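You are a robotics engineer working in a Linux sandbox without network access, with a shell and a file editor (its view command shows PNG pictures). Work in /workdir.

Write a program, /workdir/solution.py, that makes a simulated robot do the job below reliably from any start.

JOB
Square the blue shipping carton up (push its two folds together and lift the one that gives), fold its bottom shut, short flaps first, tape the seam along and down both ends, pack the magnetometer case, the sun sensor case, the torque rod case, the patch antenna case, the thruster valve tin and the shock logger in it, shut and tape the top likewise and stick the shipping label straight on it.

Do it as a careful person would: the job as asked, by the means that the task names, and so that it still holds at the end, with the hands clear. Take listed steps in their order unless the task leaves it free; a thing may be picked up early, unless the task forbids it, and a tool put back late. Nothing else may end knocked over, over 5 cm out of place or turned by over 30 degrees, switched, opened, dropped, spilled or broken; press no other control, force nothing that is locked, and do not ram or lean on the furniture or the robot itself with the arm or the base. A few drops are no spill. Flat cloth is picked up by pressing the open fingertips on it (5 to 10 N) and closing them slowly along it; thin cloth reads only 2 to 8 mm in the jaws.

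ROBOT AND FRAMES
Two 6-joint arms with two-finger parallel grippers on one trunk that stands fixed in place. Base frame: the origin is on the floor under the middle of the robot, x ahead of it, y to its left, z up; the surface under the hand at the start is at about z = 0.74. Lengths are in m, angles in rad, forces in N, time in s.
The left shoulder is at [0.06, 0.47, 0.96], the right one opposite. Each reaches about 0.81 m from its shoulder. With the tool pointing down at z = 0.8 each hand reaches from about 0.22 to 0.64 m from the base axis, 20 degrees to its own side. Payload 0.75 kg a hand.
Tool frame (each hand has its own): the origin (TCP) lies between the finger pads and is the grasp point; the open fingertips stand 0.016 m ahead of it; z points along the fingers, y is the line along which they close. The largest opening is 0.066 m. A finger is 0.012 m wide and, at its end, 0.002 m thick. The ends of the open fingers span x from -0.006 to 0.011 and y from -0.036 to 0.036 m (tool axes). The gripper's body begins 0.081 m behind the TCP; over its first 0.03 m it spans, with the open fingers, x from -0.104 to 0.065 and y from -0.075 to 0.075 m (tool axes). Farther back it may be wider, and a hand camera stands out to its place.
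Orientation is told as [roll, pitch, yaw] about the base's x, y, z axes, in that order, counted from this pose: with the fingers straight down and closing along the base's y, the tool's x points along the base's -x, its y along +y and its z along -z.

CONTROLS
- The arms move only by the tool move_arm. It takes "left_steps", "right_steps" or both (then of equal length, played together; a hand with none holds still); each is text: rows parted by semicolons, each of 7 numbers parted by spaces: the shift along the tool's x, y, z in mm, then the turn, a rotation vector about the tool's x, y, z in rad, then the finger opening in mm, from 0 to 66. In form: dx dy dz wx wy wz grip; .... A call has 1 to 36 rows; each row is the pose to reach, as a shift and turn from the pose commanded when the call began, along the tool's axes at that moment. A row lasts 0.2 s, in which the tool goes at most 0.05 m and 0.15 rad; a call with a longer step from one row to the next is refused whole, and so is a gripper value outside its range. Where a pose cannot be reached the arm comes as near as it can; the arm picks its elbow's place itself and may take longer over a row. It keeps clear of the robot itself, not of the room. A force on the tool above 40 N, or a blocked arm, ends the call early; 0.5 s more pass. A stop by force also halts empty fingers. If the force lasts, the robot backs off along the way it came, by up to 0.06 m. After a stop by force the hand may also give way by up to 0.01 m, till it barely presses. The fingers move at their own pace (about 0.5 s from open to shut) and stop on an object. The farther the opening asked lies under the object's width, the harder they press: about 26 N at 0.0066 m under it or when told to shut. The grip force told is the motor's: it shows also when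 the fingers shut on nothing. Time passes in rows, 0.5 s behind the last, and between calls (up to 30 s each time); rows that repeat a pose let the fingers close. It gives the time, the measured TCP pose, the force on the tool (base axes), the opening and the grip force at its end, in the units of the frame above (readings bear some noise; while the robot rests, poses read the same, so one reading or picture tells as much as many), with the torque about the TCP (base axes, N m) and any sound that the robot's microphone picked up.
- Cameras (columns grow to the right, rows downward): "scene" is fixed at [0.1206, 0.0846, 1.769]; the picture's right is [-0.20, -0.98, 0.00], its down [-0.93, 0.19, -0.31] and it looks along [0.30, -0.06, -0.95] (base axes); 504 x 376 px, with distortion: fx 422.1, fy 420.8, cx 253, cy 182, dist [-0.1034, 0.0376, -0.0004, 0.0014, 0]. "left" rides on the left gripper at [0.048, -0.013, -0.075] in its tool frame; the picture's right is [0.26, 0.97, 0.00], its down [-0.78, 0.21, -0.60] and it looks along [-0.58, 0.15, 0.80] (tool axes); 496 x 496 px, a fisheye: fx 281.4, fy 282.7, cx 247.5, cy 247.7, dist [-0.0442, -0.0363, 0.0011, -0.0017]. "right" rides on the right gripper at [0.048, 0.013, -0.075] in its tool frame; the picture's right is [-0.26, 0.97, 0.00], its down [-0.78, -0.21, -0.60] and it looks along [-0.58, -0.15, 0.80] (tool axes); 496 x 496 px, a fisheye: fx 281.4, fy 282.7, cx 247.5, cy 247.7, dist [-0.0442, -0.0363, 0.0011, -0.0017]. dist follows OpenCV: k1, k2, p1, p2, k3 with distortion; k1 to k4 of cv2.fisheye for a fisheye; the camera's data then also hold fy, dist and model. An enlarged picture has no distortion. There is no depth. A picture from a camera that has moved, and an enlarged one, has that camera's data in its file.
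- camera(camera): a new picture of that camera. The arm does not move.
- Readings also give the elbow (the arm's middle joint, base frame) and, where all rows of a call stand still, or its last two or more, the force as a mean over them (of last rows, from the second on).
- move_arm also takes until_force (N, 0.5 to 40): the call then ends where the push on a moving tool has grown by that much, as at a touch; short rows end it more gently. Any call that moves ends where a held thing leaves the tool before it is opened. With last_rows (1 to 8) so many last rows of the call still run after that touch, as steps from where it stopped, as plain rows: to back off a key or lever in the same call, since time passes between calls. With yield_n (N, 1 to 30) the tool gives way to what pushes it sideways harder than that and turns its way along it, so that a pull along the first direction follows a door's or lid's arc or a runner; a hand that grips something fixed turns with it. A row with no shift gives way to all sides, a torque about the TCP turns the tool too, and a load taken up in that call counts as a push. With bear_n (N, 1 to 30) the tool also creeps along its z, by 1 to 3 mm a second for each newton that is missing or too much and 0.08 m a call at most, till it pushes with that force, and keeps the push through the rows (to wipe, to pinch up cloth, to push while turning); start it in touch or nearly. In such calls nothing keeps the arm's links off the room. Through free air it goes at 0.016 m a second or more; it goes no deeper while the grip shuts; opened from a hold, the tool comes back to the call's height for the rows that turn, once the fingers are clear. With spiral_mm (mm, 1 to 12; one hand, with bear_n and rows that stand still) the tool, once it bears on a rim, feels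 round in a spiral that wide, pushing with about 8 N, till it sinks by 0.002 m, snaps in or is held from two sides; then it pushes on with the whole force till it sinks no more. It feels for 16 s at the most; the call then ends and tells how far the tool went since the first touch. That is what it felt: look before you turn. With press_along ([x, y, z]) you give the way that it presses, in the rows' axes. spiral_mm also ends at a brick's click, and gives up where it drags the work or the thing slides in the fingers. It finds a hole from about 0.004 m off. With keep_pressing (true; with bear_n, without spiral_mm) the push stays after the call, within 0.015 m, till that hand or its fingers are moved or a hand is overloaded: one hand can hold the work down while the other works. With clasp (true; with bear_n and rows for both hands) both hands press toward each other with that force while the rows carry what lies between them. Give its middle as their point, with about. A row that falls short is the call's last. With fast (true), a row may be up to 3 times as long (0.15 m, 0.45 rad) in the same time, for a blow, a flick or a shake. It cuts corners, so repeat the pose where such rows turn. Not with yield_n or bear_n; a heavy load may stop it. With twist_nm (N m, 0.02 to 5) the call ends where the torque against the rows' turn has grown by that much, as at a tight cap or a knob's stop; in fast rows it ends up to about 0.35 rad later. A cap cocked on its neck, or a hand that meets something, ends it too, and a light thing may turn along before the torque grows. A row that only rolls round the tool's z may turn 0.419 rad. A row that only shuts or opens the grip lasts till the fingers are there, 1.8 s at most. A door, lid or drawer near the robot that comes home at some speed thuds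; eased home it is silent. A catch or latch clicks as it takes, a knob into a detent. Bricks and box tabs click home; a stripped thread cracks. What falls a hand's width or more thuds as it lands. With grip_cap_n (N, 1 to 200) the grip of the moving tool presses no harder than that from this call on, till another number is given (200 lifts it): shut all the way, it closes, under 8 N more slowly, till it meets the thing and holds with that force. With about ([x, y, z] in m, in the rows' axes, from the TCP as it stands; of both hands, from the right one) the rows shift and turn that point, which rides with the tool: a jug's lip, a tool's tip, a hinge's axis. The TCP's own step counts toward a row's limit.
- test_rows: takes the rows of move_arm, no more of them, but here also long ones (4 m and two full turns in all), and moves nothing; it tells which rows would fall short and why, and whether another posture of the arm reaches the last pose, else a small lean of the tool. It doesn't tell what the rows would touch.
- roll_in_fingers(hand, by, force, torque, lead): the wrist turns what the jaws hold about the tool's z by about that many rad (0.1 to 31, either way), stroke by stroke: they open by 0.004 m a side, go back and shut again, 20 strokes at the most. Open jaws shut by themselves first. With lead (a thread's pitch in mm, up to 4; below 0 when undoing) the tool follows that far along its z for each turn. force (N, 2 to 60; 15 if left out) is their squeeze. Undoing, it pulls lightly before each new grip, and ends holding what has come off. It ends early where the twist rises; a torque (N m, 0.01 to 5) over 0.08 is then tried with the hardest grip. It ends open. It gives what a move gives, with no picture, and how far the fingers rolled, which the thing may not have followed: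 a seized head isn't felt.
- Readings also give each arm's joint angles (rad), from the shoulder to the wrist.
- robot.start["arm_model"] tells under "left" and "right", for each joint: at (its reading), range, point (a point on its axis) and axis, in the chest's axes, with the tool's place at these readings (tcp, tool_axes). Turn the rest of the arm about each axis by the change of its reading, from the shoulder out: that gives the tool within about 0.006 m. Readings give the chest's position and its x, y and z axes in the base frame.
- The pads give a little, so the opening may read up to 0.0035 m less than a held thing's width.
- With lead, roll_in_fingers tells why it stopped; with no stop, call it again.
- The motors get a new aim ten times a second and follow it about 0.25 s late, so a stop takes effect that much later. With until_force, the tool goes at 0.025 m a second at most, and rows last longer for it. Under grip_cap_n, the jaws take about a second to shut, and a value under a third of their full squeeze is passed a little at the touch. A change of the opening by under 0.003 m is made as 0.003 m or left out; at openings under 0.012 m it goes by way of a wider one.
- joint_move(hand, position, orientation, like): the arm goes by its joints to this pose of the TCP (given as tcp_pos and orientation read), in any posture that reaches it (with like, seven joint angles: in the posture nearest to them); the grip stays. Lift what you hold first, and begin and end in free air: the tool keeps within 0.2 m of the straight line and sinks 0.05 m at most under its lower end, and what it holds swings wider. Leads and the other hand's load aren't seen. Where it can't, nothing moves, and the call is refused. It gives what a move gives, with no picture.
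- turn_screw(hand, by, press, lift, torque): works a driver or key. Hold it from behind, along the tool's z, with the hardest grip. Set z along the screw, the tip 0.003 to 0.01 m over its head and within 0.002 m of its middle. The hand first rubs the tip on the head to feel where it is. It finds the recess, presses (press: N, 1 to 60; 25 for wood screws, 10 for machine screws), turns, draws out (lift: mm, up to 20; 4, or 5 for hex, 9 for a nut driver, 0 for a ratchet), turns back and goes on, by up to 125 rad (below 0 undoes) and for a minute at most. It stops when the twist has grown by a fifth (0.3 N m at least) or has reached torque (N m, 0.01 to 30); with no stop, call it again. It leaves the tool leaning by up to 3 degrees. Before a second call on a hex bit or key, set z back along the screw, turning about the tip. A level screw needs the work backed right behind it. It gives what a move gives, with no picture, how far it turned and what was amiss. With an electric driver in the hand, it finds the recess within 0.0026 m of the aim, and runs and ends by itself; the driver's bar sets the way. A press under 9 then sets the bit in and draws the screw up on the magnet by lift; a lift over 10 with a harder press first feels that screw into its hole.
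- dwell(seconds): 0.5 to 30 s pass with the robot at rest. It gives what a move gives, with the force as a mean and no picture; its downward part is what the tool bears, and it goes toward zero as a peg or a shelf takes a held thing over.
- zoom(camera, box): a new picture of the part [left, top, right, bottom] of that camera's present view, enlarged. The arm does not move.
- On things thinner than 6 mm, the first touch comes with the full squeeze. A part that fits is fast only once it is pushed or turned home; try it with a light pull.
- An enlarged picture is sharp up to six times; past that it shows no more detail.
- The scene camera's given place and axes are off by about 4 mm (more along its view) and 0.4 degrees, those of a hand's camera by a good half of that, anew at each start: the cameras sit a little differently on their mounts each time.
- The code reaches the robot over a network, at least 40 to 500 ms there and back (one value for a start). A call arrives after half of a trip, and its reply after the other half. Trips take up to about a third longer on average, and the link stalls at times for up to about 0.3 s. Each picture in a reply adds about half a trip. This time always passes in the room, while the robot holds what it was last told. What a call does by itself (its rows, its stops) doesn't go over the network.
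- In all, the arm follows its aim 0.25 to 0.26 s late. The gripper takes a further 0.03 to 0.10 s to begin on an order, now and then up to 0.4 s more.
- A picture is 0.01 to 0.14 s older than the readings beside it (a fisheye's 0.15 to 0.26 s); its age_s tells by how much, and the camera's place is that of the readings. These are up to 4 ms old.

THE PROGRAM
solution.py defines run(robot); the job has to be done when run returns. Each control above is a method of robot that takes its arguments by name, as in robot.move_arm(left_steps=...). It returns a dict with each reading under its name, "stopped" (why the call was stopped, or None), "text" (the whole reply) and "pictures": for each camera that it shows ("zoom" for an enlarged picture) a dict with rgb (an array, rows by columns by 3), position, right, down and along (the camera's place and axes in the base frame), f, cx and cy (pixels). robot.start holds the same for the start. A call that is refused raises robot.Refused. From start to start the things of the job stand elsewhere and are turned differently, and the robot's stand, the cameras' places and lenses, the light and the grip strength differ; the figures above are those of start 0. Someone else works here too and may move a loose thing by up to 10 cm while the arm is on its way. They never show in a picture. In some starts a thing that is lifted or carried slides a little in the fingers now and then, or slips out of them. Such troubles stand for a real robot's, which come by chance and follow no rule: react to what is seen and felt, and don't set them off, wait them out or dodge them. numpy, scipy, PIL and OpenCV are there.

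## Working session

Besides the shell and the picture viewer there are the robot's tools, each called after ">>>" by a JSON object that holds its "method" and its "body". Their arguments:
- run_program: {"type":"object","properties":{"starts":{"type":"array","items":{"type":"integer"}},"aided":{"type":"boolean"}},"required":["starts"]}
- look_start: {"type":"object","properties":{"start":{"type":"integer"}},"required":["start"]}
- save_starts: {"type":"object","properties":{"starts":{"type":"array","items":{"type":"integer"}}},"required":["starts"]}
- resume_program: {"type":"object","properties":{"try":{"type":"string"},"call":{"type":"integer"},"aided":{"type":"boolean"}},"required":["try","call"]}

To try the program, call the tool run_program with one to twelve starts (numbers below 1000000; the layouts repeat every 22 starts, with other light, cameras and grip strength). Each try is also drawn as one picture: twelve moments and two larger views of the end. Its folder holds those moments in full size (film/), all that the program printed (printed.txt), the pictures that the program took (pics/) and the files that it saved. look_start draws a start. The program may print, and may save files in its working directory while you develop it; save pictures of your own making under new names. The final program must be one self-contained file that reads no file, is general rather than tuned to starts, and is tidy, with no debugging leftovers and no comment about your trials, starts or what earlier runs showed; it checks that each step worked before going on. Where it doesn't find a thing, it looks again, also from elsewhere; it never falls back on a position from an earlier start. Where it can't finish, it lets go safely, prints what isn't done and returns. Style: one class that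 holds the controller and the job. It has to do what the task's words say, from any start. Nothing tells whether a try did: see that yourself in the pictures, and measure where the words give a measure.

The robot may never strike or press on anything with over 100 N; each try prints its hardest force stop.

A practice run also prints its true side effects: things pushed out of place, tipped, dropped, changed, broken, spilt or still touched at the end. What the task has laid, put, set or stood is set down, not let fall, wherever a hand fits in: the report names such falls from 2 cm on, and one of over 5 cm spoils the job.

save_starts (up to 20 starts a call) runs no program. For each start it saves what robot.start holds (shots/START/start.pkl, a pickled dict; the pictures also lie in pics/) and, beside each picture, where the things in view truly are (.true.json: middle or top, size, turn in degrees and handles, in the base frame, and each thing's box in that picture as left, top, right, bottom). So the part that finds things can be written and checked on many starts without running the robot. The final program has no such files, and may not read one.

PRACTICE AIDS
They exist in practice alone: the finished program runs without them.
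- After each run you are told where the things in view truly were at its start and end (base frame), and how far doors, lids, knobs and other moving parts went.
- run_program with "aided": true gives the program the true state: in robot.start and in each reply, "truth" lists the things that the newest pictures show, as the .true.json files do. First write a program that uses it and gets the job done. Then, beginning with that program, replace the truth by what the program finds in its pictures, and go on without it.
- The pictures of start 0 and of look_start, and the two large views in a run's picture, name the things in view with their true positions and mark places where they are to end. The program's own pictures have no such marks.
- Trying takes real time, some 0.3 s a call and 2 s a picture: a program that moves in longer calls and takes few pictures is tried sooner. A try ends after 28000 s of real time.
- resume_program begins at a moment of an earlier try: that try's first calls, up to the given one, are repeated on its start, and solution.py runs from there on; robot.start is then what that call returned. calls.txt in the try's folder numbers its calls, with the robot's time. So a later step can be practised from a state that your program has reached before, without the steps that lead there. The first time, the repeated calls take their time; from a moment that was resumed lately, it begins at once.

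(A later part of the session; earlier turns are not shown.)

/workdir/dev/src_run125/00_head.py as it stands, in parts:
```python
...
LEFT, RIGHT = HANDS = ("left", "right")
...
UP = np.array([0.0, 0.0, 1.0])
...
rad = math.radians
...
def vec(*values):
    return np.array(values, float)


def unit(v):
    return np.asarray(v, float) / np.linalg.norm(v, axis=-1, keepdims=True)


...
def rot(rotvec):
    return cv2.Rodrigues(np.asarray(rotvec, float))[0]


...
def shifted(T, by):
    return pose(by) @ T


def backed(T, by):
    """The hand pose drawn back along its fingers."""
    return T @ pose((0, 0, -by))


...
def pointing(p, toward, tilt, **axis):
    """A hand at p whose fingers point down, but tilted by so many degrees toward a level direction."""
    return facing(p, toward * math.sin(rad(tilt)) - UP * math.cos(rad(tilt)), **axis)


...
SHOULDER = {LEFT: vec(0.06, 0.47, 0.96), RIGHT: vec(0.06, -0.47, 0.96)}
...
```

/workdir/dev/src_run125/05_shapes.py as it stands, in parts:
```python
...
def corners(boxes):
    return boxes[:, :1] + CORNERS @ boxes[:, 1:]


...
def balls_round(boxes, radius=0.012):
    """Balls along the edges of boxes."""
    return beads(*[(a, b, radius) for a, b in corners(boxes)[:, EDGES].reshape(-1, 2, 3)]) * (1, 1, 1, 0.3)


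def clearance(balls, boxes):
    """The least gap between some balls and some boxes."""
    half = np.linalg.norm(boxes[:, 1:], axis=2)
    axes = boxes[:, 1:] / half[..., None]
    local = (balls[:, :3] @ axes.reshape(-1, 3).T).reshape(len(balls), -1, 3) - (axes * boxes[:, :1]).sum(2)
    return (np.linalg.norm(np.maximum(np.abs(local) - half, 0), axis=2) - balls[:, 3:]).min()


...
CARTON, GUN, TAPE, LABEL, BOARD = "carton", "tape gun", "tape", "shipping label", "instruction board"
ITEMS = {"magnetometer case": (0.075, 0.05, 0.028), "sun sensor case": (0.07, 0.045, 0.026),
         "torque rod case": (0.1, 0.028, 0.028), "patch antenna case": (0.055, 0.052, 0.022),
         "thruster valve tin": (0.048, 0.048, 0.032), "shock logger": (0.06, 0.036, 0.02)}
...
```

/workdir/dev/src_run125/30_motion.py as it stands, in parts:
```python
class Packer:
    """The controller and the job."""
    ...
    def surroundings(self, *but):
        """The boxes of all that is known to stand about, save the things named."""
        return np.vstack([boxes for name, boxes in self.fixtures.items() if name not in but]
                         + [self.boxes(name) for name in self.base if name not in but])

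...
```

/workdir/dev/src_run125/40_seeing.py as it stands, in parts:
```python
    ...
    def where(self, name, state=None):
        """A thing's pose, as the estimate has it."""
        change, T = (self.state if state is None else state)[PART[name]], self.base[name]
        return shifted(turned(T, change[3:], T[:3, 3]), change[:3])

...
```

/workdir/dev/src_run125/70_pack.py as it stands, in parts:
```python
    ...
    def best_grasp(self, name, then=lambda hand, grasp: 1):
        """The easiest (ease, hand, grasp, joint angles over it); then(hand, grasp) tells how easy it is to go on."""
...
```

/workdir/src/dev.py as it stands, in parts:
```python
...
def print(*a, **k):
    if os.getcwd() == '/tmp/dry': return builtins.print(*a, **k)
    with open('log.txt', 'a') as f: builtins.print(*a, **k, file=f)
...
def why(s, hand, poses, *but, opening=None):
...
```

```bash
cd /workdir; cat src/70_pack.py
```

```text
    # ------------------------------------------------------------ packing

    def item_grasps(self, name, pitches):
        """Ways (hand pose in the thing's frame, width, pitch) to take a thing from the table by two of its sides.

        The hand rolls only so far that its upper finger still gets well below the thing's top.
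        """
        T = self.where(name)
        edges = [edge for edge in self.boxes(name)[:, 1:].reshape(-1, 3)
                 if abs(edge[2]) < 0.002 and 0.009 < math.hypot(*edge) < 0.029]
        for side, pitch, edge, sign in itertools.product((0, 1, -1), pitches, edges, (1, -1)):
            width = 2 * math.hypot(*edge)
            roll = side * min(12, math.degrees((2 * (T[2, 3] - TABLE) - 0.014) / (width + 0.011)))
            H = facing((*T[:2, 3], 0), -UP, y=edge * sign) @ rolled(roll) @ pitched(pitch)
            ends = apply(H, [(x, y * (width / 2 + 0.011), 0) for x in (-0.006, 0.011) for y in (-1, 1)])
            yield inverse(T) @ shifted(H, UP * (TABLE + 0.004 - ends[:, 2].min())), width, pitch

    def best_grasp(self, name, then=lambda hand, grasp: 1):
        """The easiest (ease, hand, grasp, joint angles over it); then(hand, grasp) tells how easy it is to go on."""
        T, best = self.where(name), (0,)

        def path(grasp):
            H = T @ grasp[0]
            return {hand: [backed(H, 0.085), H, shifted(backed(H, 0.03), UP * 0.03)]}

        hands = sorted(HANDS, key=lambda hand: math.dist(SHOULDER[hand], T[:3, 3]))
        for hand, pitch in itertools.product(hands, PITCHES):
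            grasps = list(self.item_grasps(name, [pitch]))
            try:
                grasp, q = self.easiest("take the " + name, grasps, path, name, "table", least=1.2 * best[0], most=0.7,
                                        opening=grasps[0][1] + 0.018)
            except Failed:
                continue
            ease = min(self.ease, then(hand, grasp))
            if ease > 1.2 * best[0]:
                best = ease, hand, grasp, q[hand]
        return best

    def glide(self, hand, path, speed, slack=0.008):
        """Lead a hand along a path. Tells whether nothing holds it back at the end."""
        return self.move({hand: path}, speed, rest=1) and np.linalg.norm(self.lag(hand)) < slack

    def pick(self, name, *then):
        """Take a thing up from the table. Gives the hand that holds it, and the grasp."""
        chosen = []

        def plan():
            ease, *chosen[:] = self.best_grasp(name, *then)
            if not ease:
                raise Failed(f"there is no room to take the {name}")
            self.park(OTHER[chosen[0]])
            return {chosen[0]: (chosen[2], chosen[1][1] + 0.018)}

        self.approach(name, plan)
        hand, (hold, width, _), _ = chosen
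        H = self.where(name) @ hold
        if not (self.glide(hand, [backed(H, 0.035), backed(H, 0.012)], 0.07)
                and self.glide(hand, shifted(H, -self.lag(hand)), 0.03)):
            raise Failed(f"the fingers don't get round the {name}")
        self.set_grip({hand: 0})
        if abs(self.gap(hand) - width) > 0.006:
            raise Failed(f"the {name} isn't between the fingers")
        self.hold(hand, name, hold)
        self.move({hand: [shifted(H, UP * 0.012), shifted(backed(H, 0.03), UP * 0.03)]}, 0.05)
        return chosen[:2]

    def put(self, hand, name, path, q):
        """Take what a hand holds down a path, set it on what it meets in the last stretch, and go back the same way.

        Gives the thing's pose, once the hand's camera has shown that it, and not bare card, is there.
        """
        self.travel(hand, q)
        if not self.glide(hand, path[1:-1], 0.07, 0.012):
            raise Failed(f"something is in the way of the {name}")
        for t in (0.35, 0.7, 1):
            if not self.glide(hand, blend(path[-2], path[-1], t), 0.03):
                break
        T = self.at(hand) @ inverse(self.holds[name])
        self.let_go(hand, self.gap(hand) + 0.013)
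        self.move({hand: path[-2]}, 0.07)
        top = apply(T, circle(UP * ITEMS[name][2] / 2, 0.012))
        bare = self.looks_like(CARTON, top, hand, 0.05).mean() > 0.85
        self.move({hand: path[-3::-1]}, 0.07)
        if bare:
            self.expect(name, T)
            self.fallen.add(name)
            raise Failed(f"the {name} isn't where it was set down")
        return T

    def draw_nearer(self, name):
        """Draw a thing toward a shoulder, with the fingertips pressed on its top, if there is room for that."""
        T, boxes, others = self.where(name), self.boxes(name), self.surroundings(name, "table")
        top, balls = vec(*T[:2, 3], corners(boxes)[..., 2].max()), balls_round(boxes)

        def shift(hand, turn):
            return rot(UP * rad(turn)) @ unit((SHOULDER[hand] - top) * (1, 1, 0)) * 0.09

        def path(choice):
            hand, turn, tilt, swivel = choice
            by = shift(hand, turn)
            H = pointing(top - unit(by) * min(ITEMS[name][:2]) / 4, -unit(shift(hand, swivel)), tilt, x=-UP)
            return {hand: [shifted(backed(H, 0.04), UP * 0.04), shifted(H, UP * 0.008), H, shifted(H, by),
                           shifted(H, by + UP * 0.05)]}

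        choices = [(hand, turn, tilt, swivel) for turn in (0, 25, -25, 50, -50) for hand in HANDS
                   if min(clearance(balls + (*shift(hand, turn) * t, 0), others) for t in (0.3, 0.6, 1)) > 0.003
                   for tilt in (30, 40, 50) for swivel in (0, 25, -25)]
        try:
            choice, q = self.easiest("", choices, path, name, opening=0.016, least=0.2, most=0.6)
        except Failed:
            return
        hand = choice[0]
        _, over, first, last, away = path(choice)[hand]
        self.park(OTHER[hand])
        self.travel(hand, q[hand], 0.016)
        self.move({hand: over}, 0.06)
        self.move({hand: [self.pressing(hand, H, -UP * 6) for H in (first, last)] + [away]}, 0.03)
        self.expect(name, shifted(T, shift(*choice[:2])))
        self.park(hand)
        self.check_place(name)

    def set_aside(self, name, ease):
        """Move a thing to where it is out of the way and easy to reach, if ease() is low and that can be done."""
        if name in self.fallen:
            self.check_place(name)
        for _ in range(2):
            if ease() < 0.3 and self.best_grasp(name)[0] < 0.3:
                self.draw_nearer(name)
        if ease() < 0.3 and self.best_grasp(name)[0]:
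            self.put_aside(self.pick(name)[0])

    def put_aside(self, hand):
        """Set what a hand holds down on a free place that is easy to reach."""
        name = self.holding[hand]
        T, hold = self.taken_from[name], self.holds[name]
        taken = np.vstack([self.surroundings("table", "platform"), self.work_space()])

        def path(choice):
            place, turn = choice
            H = turned(T @ hold, UP * turn, T[:3, 3])
            H = shifted(H, place - T[:3, 3] - UP * 0.001)
            return {hand: [shifted(backed(H, 0.03), UP * 0.04), shifted(H, UP * 0.02), H]}

        places = [p for p in level_grid((self.edge + 0.07, -0.6), (0.6, 0.6), 0.025, T[2, 3]).reshape(-1, 3)
                  if 0.3 < math.dist(p[:2], SHOULDER[hand][:2]) < 0.53]
        places.sort(key=lambda p: math.dist(p, T[:3, 3]) - 8 * min(clearance(vec(*p, 0)[None], taken), 0.085))
        lying = azimuth((T @ hold)[:3, 0])
        choices = [(p, azimuth(SHOULDER[hand] - p) - lying + rad(turn)) for p in places[:12] for turn in (0, 60, -60)]
        choice, q = self.easiest("set down the " + name, choices, path, "table", most=0.6)
        self.expect(name, resting_on(self.put(hand, name, path(choice)[hand], q[hand]), T))
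        self.park(hand)
        self.check_place(name)

    def work_space(self, longer=0.07, wider=0.11, ahead=0.02):
        """Where the carton is going to stand, with a margin."""
        x, y = self.spots(ACROSS)[0][:2, 3]
        return box((x + ahead, y, TABLE), (WIDTH + wider, LENGTH + longer, 0.4))

    def make_room(self):
        """Clear the carton's place, and bring in what would be hard to reach once it stands there."""
        def ease():
            carton, self.fixtures[CARTON] = self.base.pop(CARTON), self.work_space(0.04, 0.04, 0)
            ease = self.best_grasp(name)[0]
            self.base[CARTON] = carton
            del self.fixtures[CARTON]
            return ease * (clearance(balls_round(self.boxes(name)), self.work_space()) > 0)

        self.look_round()
        for name in ITEMS:
            if not self.attempt(self.set_aside, name, ease):
                self.clear_hands()

    def slot_search(self, hand, name, grasp, T):
        """Ways for a held thing into its slot.

        The gripper's rail is nearly as wide as the carton. So the hand leans to the slot, and keeps each end of the
        rail away from its flap while that end passes the rim.
        """
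        (x, y), (hold, width, own) = SLOTS[name], grasp
        ends = carton_boxes(SQUARE, np.zeros(4), SQUARE)[[3, 4, 9, 10]]
        body = np.vstack([finger_balls(width + 0.013), PALM])

        def path(choice):
            sign, pitch, lean = choice
            roll = math.degrees(math.asin(y / (0.112 * math.cos(rad(pitch)))))
            R = rolled(roll) @ facing((0, 0, 0), -UP, y=(0, sign, 0)) @ pitched(pitch)
            thing = corners(placed(R @ inverse(hold), SHAPES[name])).reshape(-1, 3)
            low = shifted(R, vec(x, y, FLOOR - thing[:, 2].min()) - thing.mean(0) * (1, 1, 0))
            to_rim = HINGE[0] + FLAP - np.sort(apply(low, RAIL)[:, 2].reshape(2, 2, 2).min(axis=(0, 2)))
            first, second = [shifted(low, (0, aside * np.sign(y), up))
                             for aside, up in zip((0.005, -0.008), to_rim + (-0.005, 0.008))]
            high = turned(first, (0, rad(lean) * (1 if hand == LEFT else -1), 0), first[:3, 3])
            high = shifted(high, (-0.3 * x, 0, 0.215 - to_rim[0]))
            return [high, blend(high, first, 0.5), first, second, shifted(low, UP * 0.04), low]

        def margin(choice):
            return min(clearance(np.c_[apply(H, body[:, :3]), body[:, 3]], ends) for H in path(choice))

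        pitches = [own + more for more in (0, 6, -6, 12, -12, 18, -18, 24, -24)
                   if -37 < own + more < 31 and ITEMS[name][0] * abs(more) < 1.5]
        choices = ((sign, pitch, lean) for least, most in ((0.011, 1), (0.004, 0.011)) for pitch in pitches
                   for lean in (0, 15, 30) for sign in (1, -1) if least < margin((sign, pitch, lean)) <= most)
        return choices, lambda choice: {hand: [T @ H for H in path(choice)]}, width

    def ease_of_packing(self, T, most=0.9):
        """How easy it is to put in the things that are left, with the carton at a pose."""
        for name in filter(self.base.__contains__, ITEMS):
            hand = min(HANDS, key=lambda hand: math.dist(SHOULDER[hand], self.where(name)[:3, 3]))
            most = max(self.ease_of(self.slot_search(hand, name, next(self.item_grasps(name, [pitch])), T), most=most)
                       for pitch in (12, -24))
        return most

    def fell_in(self, name):
        """Tells whether a thing that slipped out of the hand went into the carton."""
        def over_carton(margin):
            place = apply(inverse(self.where(CARTON)), self.where(name)[:3, 3])
            return (np.abs(place[:2]) < vec(LENGTH, WIDTH) / 2 + margin).all()

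        likely = over_carton(0.05)
        try:
            self.check_place(name)
        except Failed:
            if likely:
                return True
            raise
        return over_carton(0)

    def pack(self, name):
        """Set a thing down in its slot, after moving it or the carton if either is hard to reach."""
        def ease(hand, grasp):
            return self.ease_of(self.slot_search(hand, name, grasp, self.where(CARTON)), most=0.7)

        if name in self.fallen and self.fell_in(name):
            del self.base[name]
            return
        self.check_place(name)
        if self.best_grasp(name, ease)[0] < 0.3:
            self.see_carton()
            if self.ease_of_packing(self.where(CARTON)) < 0.3:
                self.park(*HANDS)
                self.slide_open(ACROSS, self.ease_of_packing)
            self.set_aside(name, lambda: self.best_grasp(name, ease)[0])
        hand, grasp = self.pick(name, ease)
        self.see_carton()
        choices, path, _ = self.slot_search(hand, name, grasp, self.where(CARTON))
        choice, q = self.easiest("pack the " + name, choices, path, CARTON, most=0.7, laden=False)
        self.put(hand, name, path(choice)[hand], q[hand])
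```

```bash
cd /workdir; awk '/^== 2/,/^== 3/' runs/125_start120/log.txt | cut -c1-160 | grep -v "why" | head -50; echo ...; awk '/^== 7/,0' runs/125_start120/log.txt | grep -v "why" | cut -c1-170 | tail -45 | head -40
```

```text
== 2 make room
  [45] fit magnetometer scene 0.64 [ 0.65  -0.111  0.754] 97.4  
  [45] fit sun scene 1.00 [0.372 0.161 0.753] 64.5  
  [45] fit torque scene 0.41 [0.548 0.079 0.754] 122.7  
  [46] fit torque scene 0.62 [0.544 0.077 0.754] 122.8  
  [45] fit patch scene 0.64 [0.47  0.324 0.751] 85.7  
  [45] fit thruster scene 0.67 [0.645 0.144 0.756] 0.0  
  [45] fit shock scene 0.83 [0.538 0.19  0.75 ] 92.9  
  [45] fit tape scene 0.91 [ 0.446 -0.481  0.769] 14.4  
[48] t=80 mv | l [0.148 0.611 1.042] e[-2 -1 -1] F[0 1 0] g66.0 | r [ 0.653 -0.098  0.778] e[0 1 2] F[-8 -4  1] g16.3
[49] t=88 mv | l [0.148 0.611 1.042] e[-2 -2 -1] F[1 1 0] g66.0 | r [ 0.641 -0.189  0.819] e[ 2 -1  1] F[ 2  0 -3] g16.3
  [51] fit magnetometer scene 0.00 [ 0.637 -0.2    0.754] 96.8  
  [53] fit magnetometer scene 0.90 [ 0.682 -0.054  0.754] 93.3  
  easiest take the sun sensor case ['T', 0.045, 0] {'l': (0.98, [-0.8, 0.4, 1.7, 0.0, 1.0, -1.9])}
  [56] fit sun left 0.99 [0.372 0.162 0.753] 64.0  [ 0.1  0.4 -0.   2.6  1.7  0.5]
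[57] t=104 mv | l [0.372 0.163 0.757] e[0 1 1] F[ 1 -1  2] g63.1 | r [ 0.15  -0.61   1.042] e[-1  1 -1] F[ 2 -2  0] g16.3
[58] t=105 mv | l [0.371 0.161 0.743] e[-1  1  0] F[-4  4  3] g63.1 | r [ 0.15  -0.61   1.042] e[-1  1 -1] F[ 0 -1  0] g16.3
[60] t=109 mv | l [0.372 0.163 0.803] e[ 0  1 -1] F[ 0  0 -4] g44.0/24 | r [ 0.149 -0.61   1.042] e[-1  1 -1] F[ 1 -2  1] g16.3
  easiest set down the sun sensor case [[0.36, 0.25, 0.753], 4.533] {'l': (1.0, [-0.6, 0.3, 2.0, 0.0, 0.8, 0.0])}
[62] t=114 mv | l [0.36  0.251 0.763] e[0 1 0] F[ 1 -2  1] g44.0/24 | r [ 0.149 -0.609  1.042] e[-1  2 -1] F[ 0 -2  1] g16.3
[63] t=115 mv | l [0.36  0.251 0.756] e[0 1 0] F[ 1 -1  2] g44.0/24 | r [ 0.149 -0.609  1.042] e[-1  2 -1] F[ 1 -2  0] g16.3
[64] t=117 mv | l [0.359 0.251 0.749] e[-1  1  0] F[ 1 -2  2] g44.0/24 | r [ 0.149 -0.609  1.042] e[-1  2 -1] F[ 1 -1  1] g16.3
[65] t=118 mv | l [0.359 0.251 0.743] e[-1  1  0] F[ 1 -1  4] g44.0/24 | r [ 0.149 -0.609  1.042] e[-1  2 -1] F[ 1 -1 -1] g16.3
[67] t=120 mv | l [0.359 0.253 0.761] e[-1  3 -2] F[-1  1 -4] g57.1 | r [ 0.149 -0.609  1.042] e[-1  2 -1] F[ 0 -1  0] g16.3
  LIKE 69 carton left 0.00
[70] t=124 mv | l [0.362 0.251 0.812] e[ 2  1 -1] F[ 0  0 -4] g57.1 | r [ 0.149 -0.609  1.042] e[-1  2 -1] F[ 1 -1  0] g16.3
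  [72] fit sun scene 1.00 [0.363 0.247 0.753] -36.4  
  easiest take the torque rod case ['T', 0.028, -12] {'l': (0.67, [-0.8, 0.8, 1.1, 0.2, 1.0, 0.2])}
  [75] fit torque left 0.59 [0.548 0.075 0.754] 122.8  [ 0.  -0.3 -0.1  2.5  1.8  0.4]
[76] t=140 mv | l [0.546 0.076 0.764] e[ 2 -1  2] F[-9  7  1] g46.1 | r [ 0.149 -0.609  1.042] e[-1  2 -1] F[1 0 0] g16.3
[77] t=141 mv | l [0.549 0.074 0.754] e[ 3 -2  4] F[-10   9   4] g46.2 | r [ 0.149 -0.609  1.042] e[-1  2 -1] F[ 0 -1  0] g16.3
[79] t=145 mv | l [0.537 0.078 0.805] e[-2  0 -5] F[10 -8 -4] g29.1/23 | r [ 0.149 -0.609  1.042] e[-1  2 -1] F[ 1 -2 -1] g16.3
  easiest set down the torque rod case [[0.585, 0.4, 0.754], 0.909] {'l': (0.99, [-0.2, 0.6, 1.5, 0.3, 0.9, -0.3])}
[81] t=149 mv | l [0.585 0.4   0.77 ] e[0 0 0] F[-7  1  0] g28.9/23 | r [ 0.149 -0.608  1.043] e[-2  2 -1] F[ 0 -2  0] g16.3
[82] t=150 mv | l [0.588 0.399 0.765] e[ 3 -1  2] F[ 1 -1  2] g28.9/23 | r [ 0.149 -0.608  1.043] e[-2  2 -1] F[ 0 -1  0] g16.3
[83] t=152 mv | l [0.587 0.4   0.757] e[2 0 0] F[ 1 -1  1] g28.9/23 | r [ 0.149 -0.608  1.043] e[-2  2 -1] F[0 0 1] g16.3
[84] t=152 mv | l [0.586 0.4   0.751] e[1 0 0] F[-1  0  1] g28.9/23 | r [ 0.149 -0.608  1.043] e[-2  2 -1] F[ 1 -1  0] g16.3
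[86] t=155 mv | l [0.586 0.402 0.77 ] e[ 1  2 -1] F[ 0  1 -4] g41.8 | r [ 0.149 -0.608  1.043] e[-2  2 -1] F[0 0 1] g16.3
  LIKE 88 carton left 0.00
[89] t=158 mv | l [0.578 0.394 0.819] e[0 0 0] F[ 6  0 -3] g41.8 | r [ 0.149 -0.608  1.043] e[-2  2  0] F[-1  0  0] g16.3
  [91] fit torque scene 0.80 [0.583 0.397 0.754] 177.9  
 truth None 
checkpoint s2 call 91
== 3 square the carton up
...
[297] t=736 mv | l [0.356 0.126 0.88 ] e[10  9 -1] F[-4 19  4] g59.8 | r [ 0.355 -0.126  0.878] e[10 -8 -3] F[ -4 -20   3] g60.0
[298] t=738 mv | l [0.357 0.127 0.876] e[11  9  1] F[-4 22  6] g59.8 | r [ 0.355 -0.126  0.875] e[10 -8 -1] F[ -6 -21   6] g59.2
[300] t=741 mv | l [0.352 0.161 0.876] e[0 0 0] F[ 3 -2 -5] g59.5 | r [ 0.349 -0.16   0.873] e[-1  0 -2] F[ 3  2 -6] g59.8
  UPPER 0 expected 0 [0.0, 0.083]
  [304] fit carton scene 0.88 [ 0.357 -0.001  0.828] 89.4 [88.  0.  1.  1.  1.] 
  [305] fit magnetometer scene 0.61 [ 0.682 -0.052  0.754] 93.6  
  [305] fit sun scene 0.99 [0.365 0.248 0.753] -36.5  
  [305] fit torque scene 0.69 [0.584 0.398 0.754] 178.2  
  [305] fit patch scene 0.54 [0.471 0.326 0.751] 85.9  
  [306] fit patch scene 1.00 [0.47  0.328 0.751] 86.2  
  [305] fit thruster scene 0.69 [0.646 0.146 0.756] 0.0  
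  [305] fit shock scene 0.82 [0.538 0.192 0.75 ] 92.7  
  [305] fit tape scene 0.89 [ 0.438 -0.482  0.769] 14.7  
  easiest hold the carton T {'l': (0.38, [-0.3, 0.7, 1.9, 1.5, -1.5, -2.0])}
  easiest hold the carton T {'r': (0.97, [0.3, 0.7, 2.0, -1.4, -1.5, 2.0])}
  [312] fit carton left 0.83 [ 0.356 -0.001  0.829] 89.7 [88.  0.  0.  2.  1.] [0.2 0.3 0.  2.5 2.1 0.8]
  [314] fit carton right 0.86 [ 0.358 -0.001  0.829] 90.1 [89.  0.  0.  2.  1.] [ 1.5  0.1 -0.4 -2.3 -0.6  4.1]
[315] t=807 mv | l [0.39  0.13  0.874] e[1 0 0] F[-2  1  0] g59.5 | r [ 0.39  -0.132  0.874] e[0 1 1] F[-3 -2  2] g59.8
[316] t=808 mv | l [0.393 0.125 0.877] e[10 10  2] F[-4 20  5] g60.4 | r [ 0.39  -0.128  0.874] e[  8 -10  -1] F[ -7 -20   4] g59.7
[318] t=817 mv | l [0.303 0.125 0.828] e[ 1  7 -3] F[-6 22  3] g59.8 | r [ 0.31  -0.126  0.828] e[ 8 -8 -3] F[ -1 -22   4] g60.2
[319] t=819 mv | l [0.303 0.126 0.825] e[1 7 0] F[-5 28  9] g59.8 | r [ 0.31  -0.125  0.827] e[ 8 -7  2] F[ -4 -28  12] g60.2
[321] t=822 mv | l [0.303 0.16  0.83 ] e[-1  0  0] F[ 2 -1 -5] g59.5 | r [ 0.309 -0.16   0.831] e[-1  0 -1] F[ 3  2 -5] g59.8
  UPPER 1 expected 1 [0.0, 0.0]
  [325] fit carton scene 0.93 [ 0.358 -0.001  0.792] 90.9 [88.  4.  0.  0.  1.] 
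 truth None 
checkpoint s7 call 325
NOTE 0.36,-0.00,91 
== 8 pack the magnetometer case
  [326] fit magnetometer scene 0.86 [ 0.682 -0.052  0.754] 93.4  
  [327] fit carton scene 0.94 [ 0.358 -0.001  0.792] 90.7 [88.  4.  0.  1.  1.] 
Mishap: there is no room to take the magnetometer case.
  [328] fit magnetometer scene 0.83 [ 0.682 -0.052  0.754] 93.3  
  [329] fit carton scene 0.93 [ 0.355 -0.001  0.792] 90.6 [88.  3.  0.  2.  2.] 
Mishap: there is no room to take the magnetometer case.
  [330] fit magnetometer scene 0.90 [ 0.682 -0.052  0.754] 93.1  
  [331] fit carton scene 0.95 [ 0.358 -0.001  0.792] 90.7 [88.  4.  0.  0.  1.] 
Mishap: there is no room to take the magnetometer case.
  [332] fit magnetometer scene 0.87 [ 0.682 -0.052  0.754] 93.3  
  [333] fit carton scene 0.93 [ 0.356 -0.     0.792] 90.7 [88.  3.  0.  2.  2.] 
Mishap: there is no room to take the magnetometer case.
```

```bash
cd /workdir/src; cat dev.py | cut -c1-200; cat tr.py | cut -c1-200; cat dry.py | cut -c1-220
```

```text
import pickle, time
from PIL import Image
np.set_printoptions(precision=3, suppress=True, linewidth=200)
import builtins, os
def print(*a, **k):
    if os.getcwd() == '/tmp/dry': return builtins.print(*a, **k)
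    with open('log.txt', 'a') as f: builtins.print(*a, **k, file=f)
NAMES = {'blue shipping carton': CARTON, 'red tape gun': GUN}
class Dev(Packer):
    def __init__(s, robot, resumed=False):
        s.n = 0; s.truth = {}; s.views = []; s.note(robot.start)
        if resumed: s.robot = robot; s.reading = robot.start
        else: super().__init__(robot)
    def note(s, r):
        for t in r.get('truth', []) or []: s.truth[NAMES.get(t['name'], t['name'].replace('blue shipping carton ', ''))] = t
    def call(s, control, **k):
        s.n += 1; r = super().call(control, **k); s.note(r)
        if 'heard' in r.get('text', ''): print('      <%d %s>' % (s.n, r.get('heard')))
        if 'out of reach' in r.get('text', ''): print('SHORT', s.n, [l for l in r['text'].split('\n') if 'out of reach' in l])
        if r.get('stopped'): s.show('STOP ' + str(r['stopped'])[:100])
        return r
    def show(s, tag=''):
        o = f"[{s.n}] t={s.reading['time']:.0f} {tag}"
        for h in HANDS:
            o += f" | {h[0]} {s.at(h)[:3,3]} e{np.round(s.lag(h)*1000).astype(int)} F{np.round(s.reading[h+'_force']).astype(int)} g{s.gap(h)*1000:.1f}" + (f"/{s.reading[h+'_grip_force']:.0f}" if s.re
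        print(o)
    def save(s, name):
        pickle.dump({k: v for k, v in s.__dict__.items() if k not in ('robot', 'reading', 'views')}, open(name + '.pkl', 'wb')); print('checkpoint', name, 'call', s.n)
    def checkpoint(s, name): s.last = np.r_[s.reading['time'], s.reading['left_tcp_pos'], s.reading['right_tcp_pos']]; s.save(name)
    def restore(s, path):
        f = Packer.__new__(Packer); f.hold_still = lambda h: None
        try: Packer.__init__(f, s.robot)
        except Exception: pass
        del f.hold_still; s.__dict__.update(f.__dict__); s.__dict__.update(pickle.load(open(path, "rb")))
    def view(s, camera, points=None, margin=0.03):
        v = super().view(camera, points, margin); v['n'] = s.n; s.views.append(v); return v
    def drawn(s, name, view, state):
        v = dict(view, pose=s.true_camera(view, state)[0]); im = v['rgb'].copy(); im[v['hidden'] > 0] += np.uint8([25, 0, 0]) * (im[v['hidden'] > 0] < 200)
        b = s.boxes(name, state, True); e, sh, _ = rim(v, b)
        for u in project(v, rim_points(b, e, sh)): cv2.circle(im, tuple(np.round(u * 8).astype(int).tolist()), 8, (0, 255, 0), -1, shift=3)
        return im
    def fit(s, name, view, reach, *a):
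        r = super().fit(name, view, reach, *a); T = s.where(name, r[1])
        if getattr(s, 'quiet', 0): return r
        Image.fromarray(s.drawn(name, view, r[1])).save(f"f{view['n']:04d}_{name.split()[0]}.png")
        print(f"  [{view['n']}] fit {name.split()[0]} {view['camera']} {r[0]:.2f} {T[:3,3]} {math.degrees(azimuth(T[:3,0])):.1f}", np.round(np.degrees(r[1][PART[FOLDS]])) if name == CARTON else '', np
        return r
    def shot(s, name, cam=SCENE, p=None, r=0.22):
        v = s.view(cam, p, r)
        if name: Image.fromarray(v['rgb']).save(name + '.png')
        return v
    def told(s, tag=''):
        c = s.truth.get(CARTON); g = s.truth.get(GUN)
        print(tag, 'truth', c and (c['centre'], c['yaw'], c['tilt']), ' '.join(''.join(w[0] for w in k.split()) + f"={v['now']:.0f}" for k, v in s.truth.items() if 'now' in v), *(('gun', g['centre'], 
    def rep(s, name=None, p=(0.38, -0.02, 0.9), r=0.22): s.show(); s.shot(name, SCENE, p, r); s.told(name or '')
    def move(s, paths, speed=0.15, rest=0, **o):
        r = super().move(paths, speed, rest, **o); s.show('mv'); return r
    def easiest(s, what, *a, **k):
        r = super().easiest(what, *a, **k); print('  easiest', what, r[0], {h: np.round(q, 1) for h, q in r[1].items()}); return r
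import traceback, re, glob, json
def stages(robot, *steps, load=None):
    s = Dev(robot, bool(load))
    if load:
        st = re.search(r'start(\d+)', os.environ.get('DRY', '') or os.getcwd()); st = st and st.group(1)
        for f in sorted(glob.glob(f'/workdir/runs/*/{load}.pkl'))[::-1]:
            d = pickle.load(open(f, 'rb'))
            if os.environ.get('DRY') and f'start{st}/' in f or not os.environ.get('DRY') and np.allclose(d['last'][1:], np.r_[robot.start['left_tcp_pos'], robot.start['right_tcp_pos']], atol=0.002) an
        else: raise SystemExit('no checkpoint')
        if os.environ.get('DRY'): s.call('dwell', seconds=0.5)
    try:
        for i, step in enumerate(steps):
            print('==', getattr(step, '__name__', step)); s.whys = 0 if i == len(steps) - 1 - int(os.environ.get('BACK', 0)) or not os.environ.get('DRY') else 99
            if isinstance(step, str) and step[0] == '>': s.last = np.r_[s.reading['time'], s.reading['left_tcp_pos'], s.reading['right_tcp_pos']]; s.save(step[1:])
            elif isinstance(step, str): getattr(s, step)(); s.told()
            else: step(s); s.told()
    except Exception: print(traceback.format_exc()[-900:])
    s.show('end'); return s
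def why(s, hand, poses, *but, opening=None):
    o = []
    for q in postures(hand, poses[0]):
        w = dict(room=9, reach=9, bend=9, gap=(9, ''))
        for i, T in enumerate(poses):
            q = solve(hand, T, q)
            if q is None: w['lost'] = i; break
            b = arm_balls(hand, q, s.grip[hand] if opening is None else opening, *s.held[hand])
            g = min([(round(clearance(b, x), 3), n[:6], i) for n, x in {**s.fixtures, **{n: s.boxes(n) for n in s.base}}.items() if n not in but])
            w.update(room=round(min(w['room'], joint_room(q)), 2), reach=round(min(w['reach'], spare_reach(hand, T)), 3), bend=round(min(w['bend'], abs(q[4])), 2), gap=min(w['gap'], g))
        o.append(str(w).replace('np.float64', ''))
    return ' || '.join(o)
def brief(c): return [brief(v) for v in c] if isinstance(c, tuple) else c if isinstance(c, str) else 'T' if np.ndim(c) > 1 else np.round(c, 3).tolist()
def easiest_dev(s, what, choices, paths, *but, **k):
    choices = list(choices)
    try: r = Packer.easiest(s, what, choices, paths, *but, **k)
    except Failed:
        if k.get('least') or not what and not os.environ.get('THEN') or os.environ.get('WHAT', '') not in what: raise
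        s.whys = getattr(s, 'whys', 0) + 1
        for c in choices[::1 + len(choices) // int(os.environ.get('WHY', 4))] * (s.whys <= int(os.environ.get('WHYS', 0 if os.environ.get('DRY') else 2))):
            for h, p in paths(c).items(): print('   why', brief(c), h, why(s, h, p, *but, opening=k.get('opening')))
        raise
    if not what: return r
    e = {h: round(rehearse(h, p, s.room(h, *HANDS, *but, opening=k.get('opening'), laden=k.get('laden', True)), r[1][h])[0], 2) for h, p in paths(r[0]).items()}
    s.lines = getattr(s, 'lines', {}); s.lines[what, tuple(r[1])] = ('  easiest', what, brief(r[0]), {h[0]: (float(e[h]), np.round(q, 1).tolist()) for h, q in r[1].items()}); return r
Dev.easiest = easiest_dev

def travel_dev(s, *a, **k):
    for l in getattr(s, 'lines', {}).values(): print(*l)
    s.lines = {}; return Packer.travel(s, *a, **k)
Dev.travel = travel_dev

def upper_side_dev(s, T):
    r = Packer.upper_side(s, T); view = s.views[-1]
    middle = upright((*placed(T, s.hull())[0, 0, :2], TABLE + 0.18), azimuth(T[:3, 0]))
    top = apply(middle, level_grid((-0.09, -0.066), (0.09, 0.066), 0.003, 0))
    print('  UPPER', r, 'expected', round(T[2, 2]), [round(float(sample(likeness(name, view), project(view, top)).mean()), 3) for name in (TAPE, LABEL)])
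    return r
Dev.upper_side = upper_side_dev

def looks_like_dev(s, name, points, camera=SCENE, margin=0.03):
    r = Packer.looks_like(s, name, points, camera, margin)
    if name != TAPE and not os.environ.get('DRY'):
        v = s.views[-1]; im = v['rgb'].copy(); like = likeness(name, v)
        for u in project(v, points): cv2.circle(im, tuple(np.round(u * 8).astype(int).tolist()), 8, (0, 255, 0), -1, shift=3)
        Image.fromarray(np.hstack([im, np.uint8(np.dstack([like * 255] * 3))])).save(f"k{s.n:04d}_{name.split()[0]}.png"); print('  LIKE', s.n, name, camera, '%.2f' % r.mean())
    return r
Dev.looks_like = looks_like_dev

def slide_flat_dev(s): print('NOTE slide_flat', s.where(CARTON)[:2, 3]); Packer.slide_flat(s); print('NOTE to', s.where(CARTON)[:2, 3])
Dev.slide_flat = slide_flat_dev
def traced(fn, p=(0.4, -0.05, 0.85), split=0):
    def go(s):
        s.quiet = 0; m = s.move
        def mv(paths, *a, **k):
            n = max(len(v) if isinstance(v, list) else 0 for v in paths.values())
            for i in range(0, n, split) if split and n > split else [None]:
                r = m(paths if i is None else {h: v[i:i + split] for h, v in paths.items()}, *a, **k)
                s.shot(f'm{s.n:03d}' if getattr(s, 'pics', 0) else None, SCENE, p, 0.25); s.told('     ')
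                if not r: break
            return r
        s.move = mv
        try: fn(s)
        finally: del s.move
    go.__name__ = getattr(fn, '__name__', 'go')
    return go
def q(s): s.quiet = 1
def pics(s): s.pics = 1
#!/usr/bin/env python3
# dry run of solution.py on an ideal robot that always sees what it expects: checks reach, clearance and row sizes
import sys, pickle, json, os, numpy as np
st=int(sys.argv[1]); os.environ['DRY']=f'start{st}'; exec(open(os.environ.get('SOL','/workdir/solution.py')).read())
S0=pickle.load(open(f'/workdir/shots/{st}/start.pkl','rb')); TR={t['name']:t for t in json.load(open(f'/workdir/shots/{st}/pics/000_scene.true.json'))['things']}
class R:
    class Refused(Exception): pass
    def __init__(s): s.start=dict(S0); s.t=0
    def rep(s):
        r={k:v for k,v in s.start.items() if k!='pictures'}; r.update(stopped=None,time=s.t,text=''); p=s.p
        for h in HANDS:
            if h not in p.joints: continue
            T=backed(forward(h,p.joints[h]),TIP); r[h+'_tcp_pos']=list(T[:3,3]); r[h+'_orientation']=list(Rotation.from_matrix(T[:3,:3]@FINGERS_DOWN).as_euler('xyz')); r[h+'_joint angles']=list(np.insert(p.joints[h]*JOIN
        return r
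    def move_arm(s,**k): s.t+=0.2*max(len(v.split(';')) for n,v in k.items() if 'steps' in n)+0.7; return s.rep()
    def joint_move(s,**k): return s.rep()
    def dwell(s,seconds): s.t+=seconds; return s.rep()
    def zoom(s,camera,box):
        p=dict(s.start['pictures'][camera])
        if camera in HANDS: T=forward(camera,s.p.joints[camera])@s.p.mounts[camera]; p.update(position=T[:3,3],right=T[:3,0],down=T[:3,1],along=T[:3,2])
        return dict(s.rep(),pictures={'zoom':p})
_init=Dev.__init__
def init(s,robot,*a): robot.p=s; _init(s,robot,*a)
Dev.__init__=init; Dev.fit=lambda s,n,v,r,*a:(1,s.state.copy(),s.doubt.copy()); Dev.told=lambda s,t='':None
_send=Packer.send
def send(s,rows,**o):
    for h in rows:
        d=np.abs(np.diff([s.joints[h]]+[q for q,_ in rows[h]],axis=0)).max()
        if d>0.45: print('JUMP',h,d)
    return _send(s,rows,**o)
Packer.send=send
def survey(s):
    L=pickle.load(open('/workdir/dev/layouts.pkl','rb'))[st]; s.park(RIGHT,LEFT); x,y,a=L[CARTON]; u=-heading(rad(a)); s.forget(FOLDS,[.003]*5,(rad(2),0,0,0,0)); s.expect(CARTON,facing(vec(x,y,TABLE)-u*0.085,np.cross(UP,
    for n in (*ITEMS,GUN,LABEL): x,y,a=L[n]; s.expect(n,upright((x,y,TABLE+HEIGHTS[n]),rad(a+90*(n==LABEL))))
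    s.fixtures['feeder']=placed(s.where(LABEL),FEEDER); s.edge=L['edge']; s.expect(BOARD,upright((*L['foot'][:2],TABLE+0.002),L['foot'][2]))
Dev.survey=survey; Dev.calibrate=lambda s:None
if len(sys.argv)<3: Dev.show=lambda s,t='':None
if os.path.exists('/workdir/src/dry_more.py'): exec(open('/workdir/src/dry_more.py').read())
os.makedirs('/tmp/dry',exist_ok=True); os.chdir('/tmp/dry'); r=R(); run(r); print('dry end',st,r.t)
```

```bash
cd /workdir/src; sed -i "s/Packer.slide_flat(s); print('NOTE to', s.where(CARTON)\[:2, 3\])/r = Packer.slide_flat(s); print('NOTE to', s.where(CARTON)[:2, 3]); return r/" dev.py; cat > /workdir/dev/offl.py <<'EOF'
# offline: load a checkpoint into a Packer with no robot
import sys, pickle, glob, os
_src = ''.join(open(f).read() for f in sorted(glob.glob('/workdir/src/[0-8][0-9]_*.py'))) + open('/workdir/src/dev.py').read()
exec(_src)
import builtins; print = builtins.print
def load(path):
    s = Packer.__new__(Packer); s.__dict__.update(pickle.load(open(path, 'rb'))); return s
EOF
cat > /tmp/t1.py <<'EOF'
exec(open('/workdir/dev/offl.py').read())
for ck in ('s2','s7'):
    s=load(f'/workdir/runs/125_start120/{ck}.pkl'); name='magnetometer case'
    T=s.where(name); print(ck,T[:3,3], s.best_grasp(name)[0], s.where(BOARD)[:3,3] if BOARD in s.base else None)
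    boxes, others = s.boxes(name), s.surroundings(name,'table')
    top, balls = vec(*T[:2, 3], corners(boxes)[..., 2].max()), balls_round(boxes)
    def shift(hand, turn): return rot(UP * rad(turn)) @ unit((SHOULDER[hand] - top) * (1, 1, 0)) * 0.09
    for turn in (0,25,-25,50,-50):
        print(turn, [round(min(clearance(balls + (*shift(hand, turn) * t, 0), others) for t in (0.3, 0.6, 1)),3) for hand in HANDS])
    for tilt in (40,50,60,70,80):
        hand=RIGHT; by=shift(hand,0)
        H = pointing(top - unit(by) * min(ITEMS[name][:2]) / 4, -unit(shift(hand, 0)), tilt, x=-UP)
        print(tilt, why(s,hand,[shifted(backed(H, 0.04), UP * 0.04), shifted(H, UP * 0.008), H, shifted(H, by), shifted(H, by + UP * 0.05)],name,opening=0.016))
EOF
python3 /tmp/t1.py; sed -n 1,200p 05_shapes.py | grep -n "ITEMS\|BOARD\|PITCHES\|FINGER\|PALM\|RAIL" | head -30
```

```text
s2 [ 0.681 -0.053  0.754] 0 [ 0.724 -0.079  0.742]
0 [np.float64(0.032), np.float64(0.033)]
25 [np.float64(0.037), np.float64(0.025)]
-25 [np.float64(0.022), np.float64(0.038)]
50 [np.float64(0.037), np.float64(0.014)]
-50 [np.float64(0.011), np.float64(0.037)]
40 {'room': (0.09), 'reach': (0.008), 'bend': (0.78), 'gap': ((0.067), 'platfo', 0), 'lost': 1} || {'room': 9, 'reach': 9, 'bend': 9, 'gap': (9, ''), 'lost': 0}
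50 {'room': (0.24), 'reach': (0.041), 'bend': (0.35), 'gap': ((0.067), 'platfo', 0), 'lost': 1} || {'room': 9, 'reach': 9, 'bend': 9, 'gap': (9, ''), 'lost': 0}
60 {'room': (0.27), 'reach': (0.066), 'bend': (0.0), 'gap': ((0.067), 'platfo', 0), 'lost': 1} || {'room': 9, 'reach': 9, 'bend': 9, 'gap': (9, ''), 'lost': 0}
70 {'room': (0.24), 'reach': (0.082), 'bend': (0.31), 'gap': ((0.051), 'table', 0), 'lost': 1} || {'room': 9, 'reach': 9, 'bend': 9, 'gap': (9, ''), 'lost': 0}
80 {'room': (0.17), 'reach': (0.086), 'bend': (0.58), 'gap': ((0.024), 'table', 0), 'lost': 1} || {'room': 9, 'reach': 9, 'bend': 9, 'gap': (9, ''), 'lost': 0}
s7 [ 0.681 -0.052  0.754] 0 [ 0.725 -0.078  0.742]
0 [np.float64(0.033), np.float64(0.035)]
25 [np.float64(0.038), np.float64(0.026)]
-25 [np.float64(0.024), np.float64(0.039)]
50 [np.float64(0.039), np.float64(0.015)]
-50 [np.float64(0.012), np.float64(0.038)]
40 {'room': (0.08), 'reach': (0.008), 'bend': (0.79), 'gap': ((0.067), 'platfo', 0), 'lost': 1} || {'room': 9, 'reach': 9, 'bend': 9, 'gap': (9, ''), 'lost': 0}
50 {'room': (0.23), 'reach': (0.041), 'bend': (0.35), 'gap': ((0.058), 'carton', 0), 'lost': 1} || {'room': 9, 'reach': 9, 'bend': 9, 'gap': (9, ''), 'lost': 0}
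60 {'room': (0.27), 'reach': (0.066), 'bend': (0.0), 'gap': ((0.041), 'carton', 0), 'lost': 1} || {'room': 9, 'reach': 9, 'bend': 9, 'gap': (9, ''), 'lost': 0}
70 {'room': (0.24), 'reach': (0.081), 'bend': (0.3), 'gap': ((0.035), 'carton', 0), 'lost': 1} || {'room': 9, 'reach': 9, 'bend': 9, 'gap': (9, ''), 'lost': 0}
80 {'room': (0.17), 'reach': (0.085), 'bend': (0.58), 'gap': ((0.024), 'table', 0), 'lost': 1} || {'room': 9, 'reach': 9, 'bend': 9, 'gap': (9, ''), 'lost': 0}
58:FINGER = beads(*[((0, 0.001, -0.006), (side * 0.013, 0.009, -0.045), 0.007) for side in (-1, 1)],
60:RAIL = corners(box((0, 0, -0.107), (0.035, 0.148, 0.021)))[0]
61:PALM = np.vstack([np.c_[RAIL, [0.001] * 8],
68:    finger = FINGER + (0, opening / 2, 0, 0)
75:    near = np.vstack([finger_balls(opening), PALM, *held])
113:CARTON, GUN, TAPE, LABEL, BOARD = "carton", "tape gun", "tape", "shipping label", "instruction board"
114:ITEMS = {"magnetometer case": (0.075, 0.05, 0.028), "sun sensor case": (0.07, 0.045, 0.026),
117:MAGNETOMETER, SUN_SENSOR, ROD, ANTENNA, TIN, LOGGER = ITEMS
120:PITCHES = (0, -12, 12, -24, 24, -36, -45)  # the hand's leans, in degrees, with which they may be taken
125:BOARD_FIGURES = np.vstack([box((0, -0.1, 0.045), (0.0004, 0.095, 0.069)),
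137:SHAPES = {name: box((0, 0, 0), size) for name, size in ITEMS.items()}
138:SHAPES[TIN] = drum((0, 0, 0), ITEMS[TIN][0] / 2, ITEMS[TIN][2])
140:SHAPES[BOARD] = placed(pitched(29), box((0.05, 0, 0.15), (0.1, 0.42, 0.305)))
145:OUTLINES = {**SHAPES, **{name: box((0, 0, 0), np.subtract(size, 0.0016)) for name, size in ITEMS.items()},
146:            TIN: drum((0, 0, ITEMS[TIN][2] / 2 - 0.0005), ITEMS[TIN][0] / 2, 0.001),
147:            BOARD: placed(pitched(29), BOARD_FIGURES)}
148:HEIGHTS = {GUN: 0.029, LABEL: 0.075, BOARD: 0.002, **{name: size[2] / 2 for name, size in ITEMS.items()}}
```

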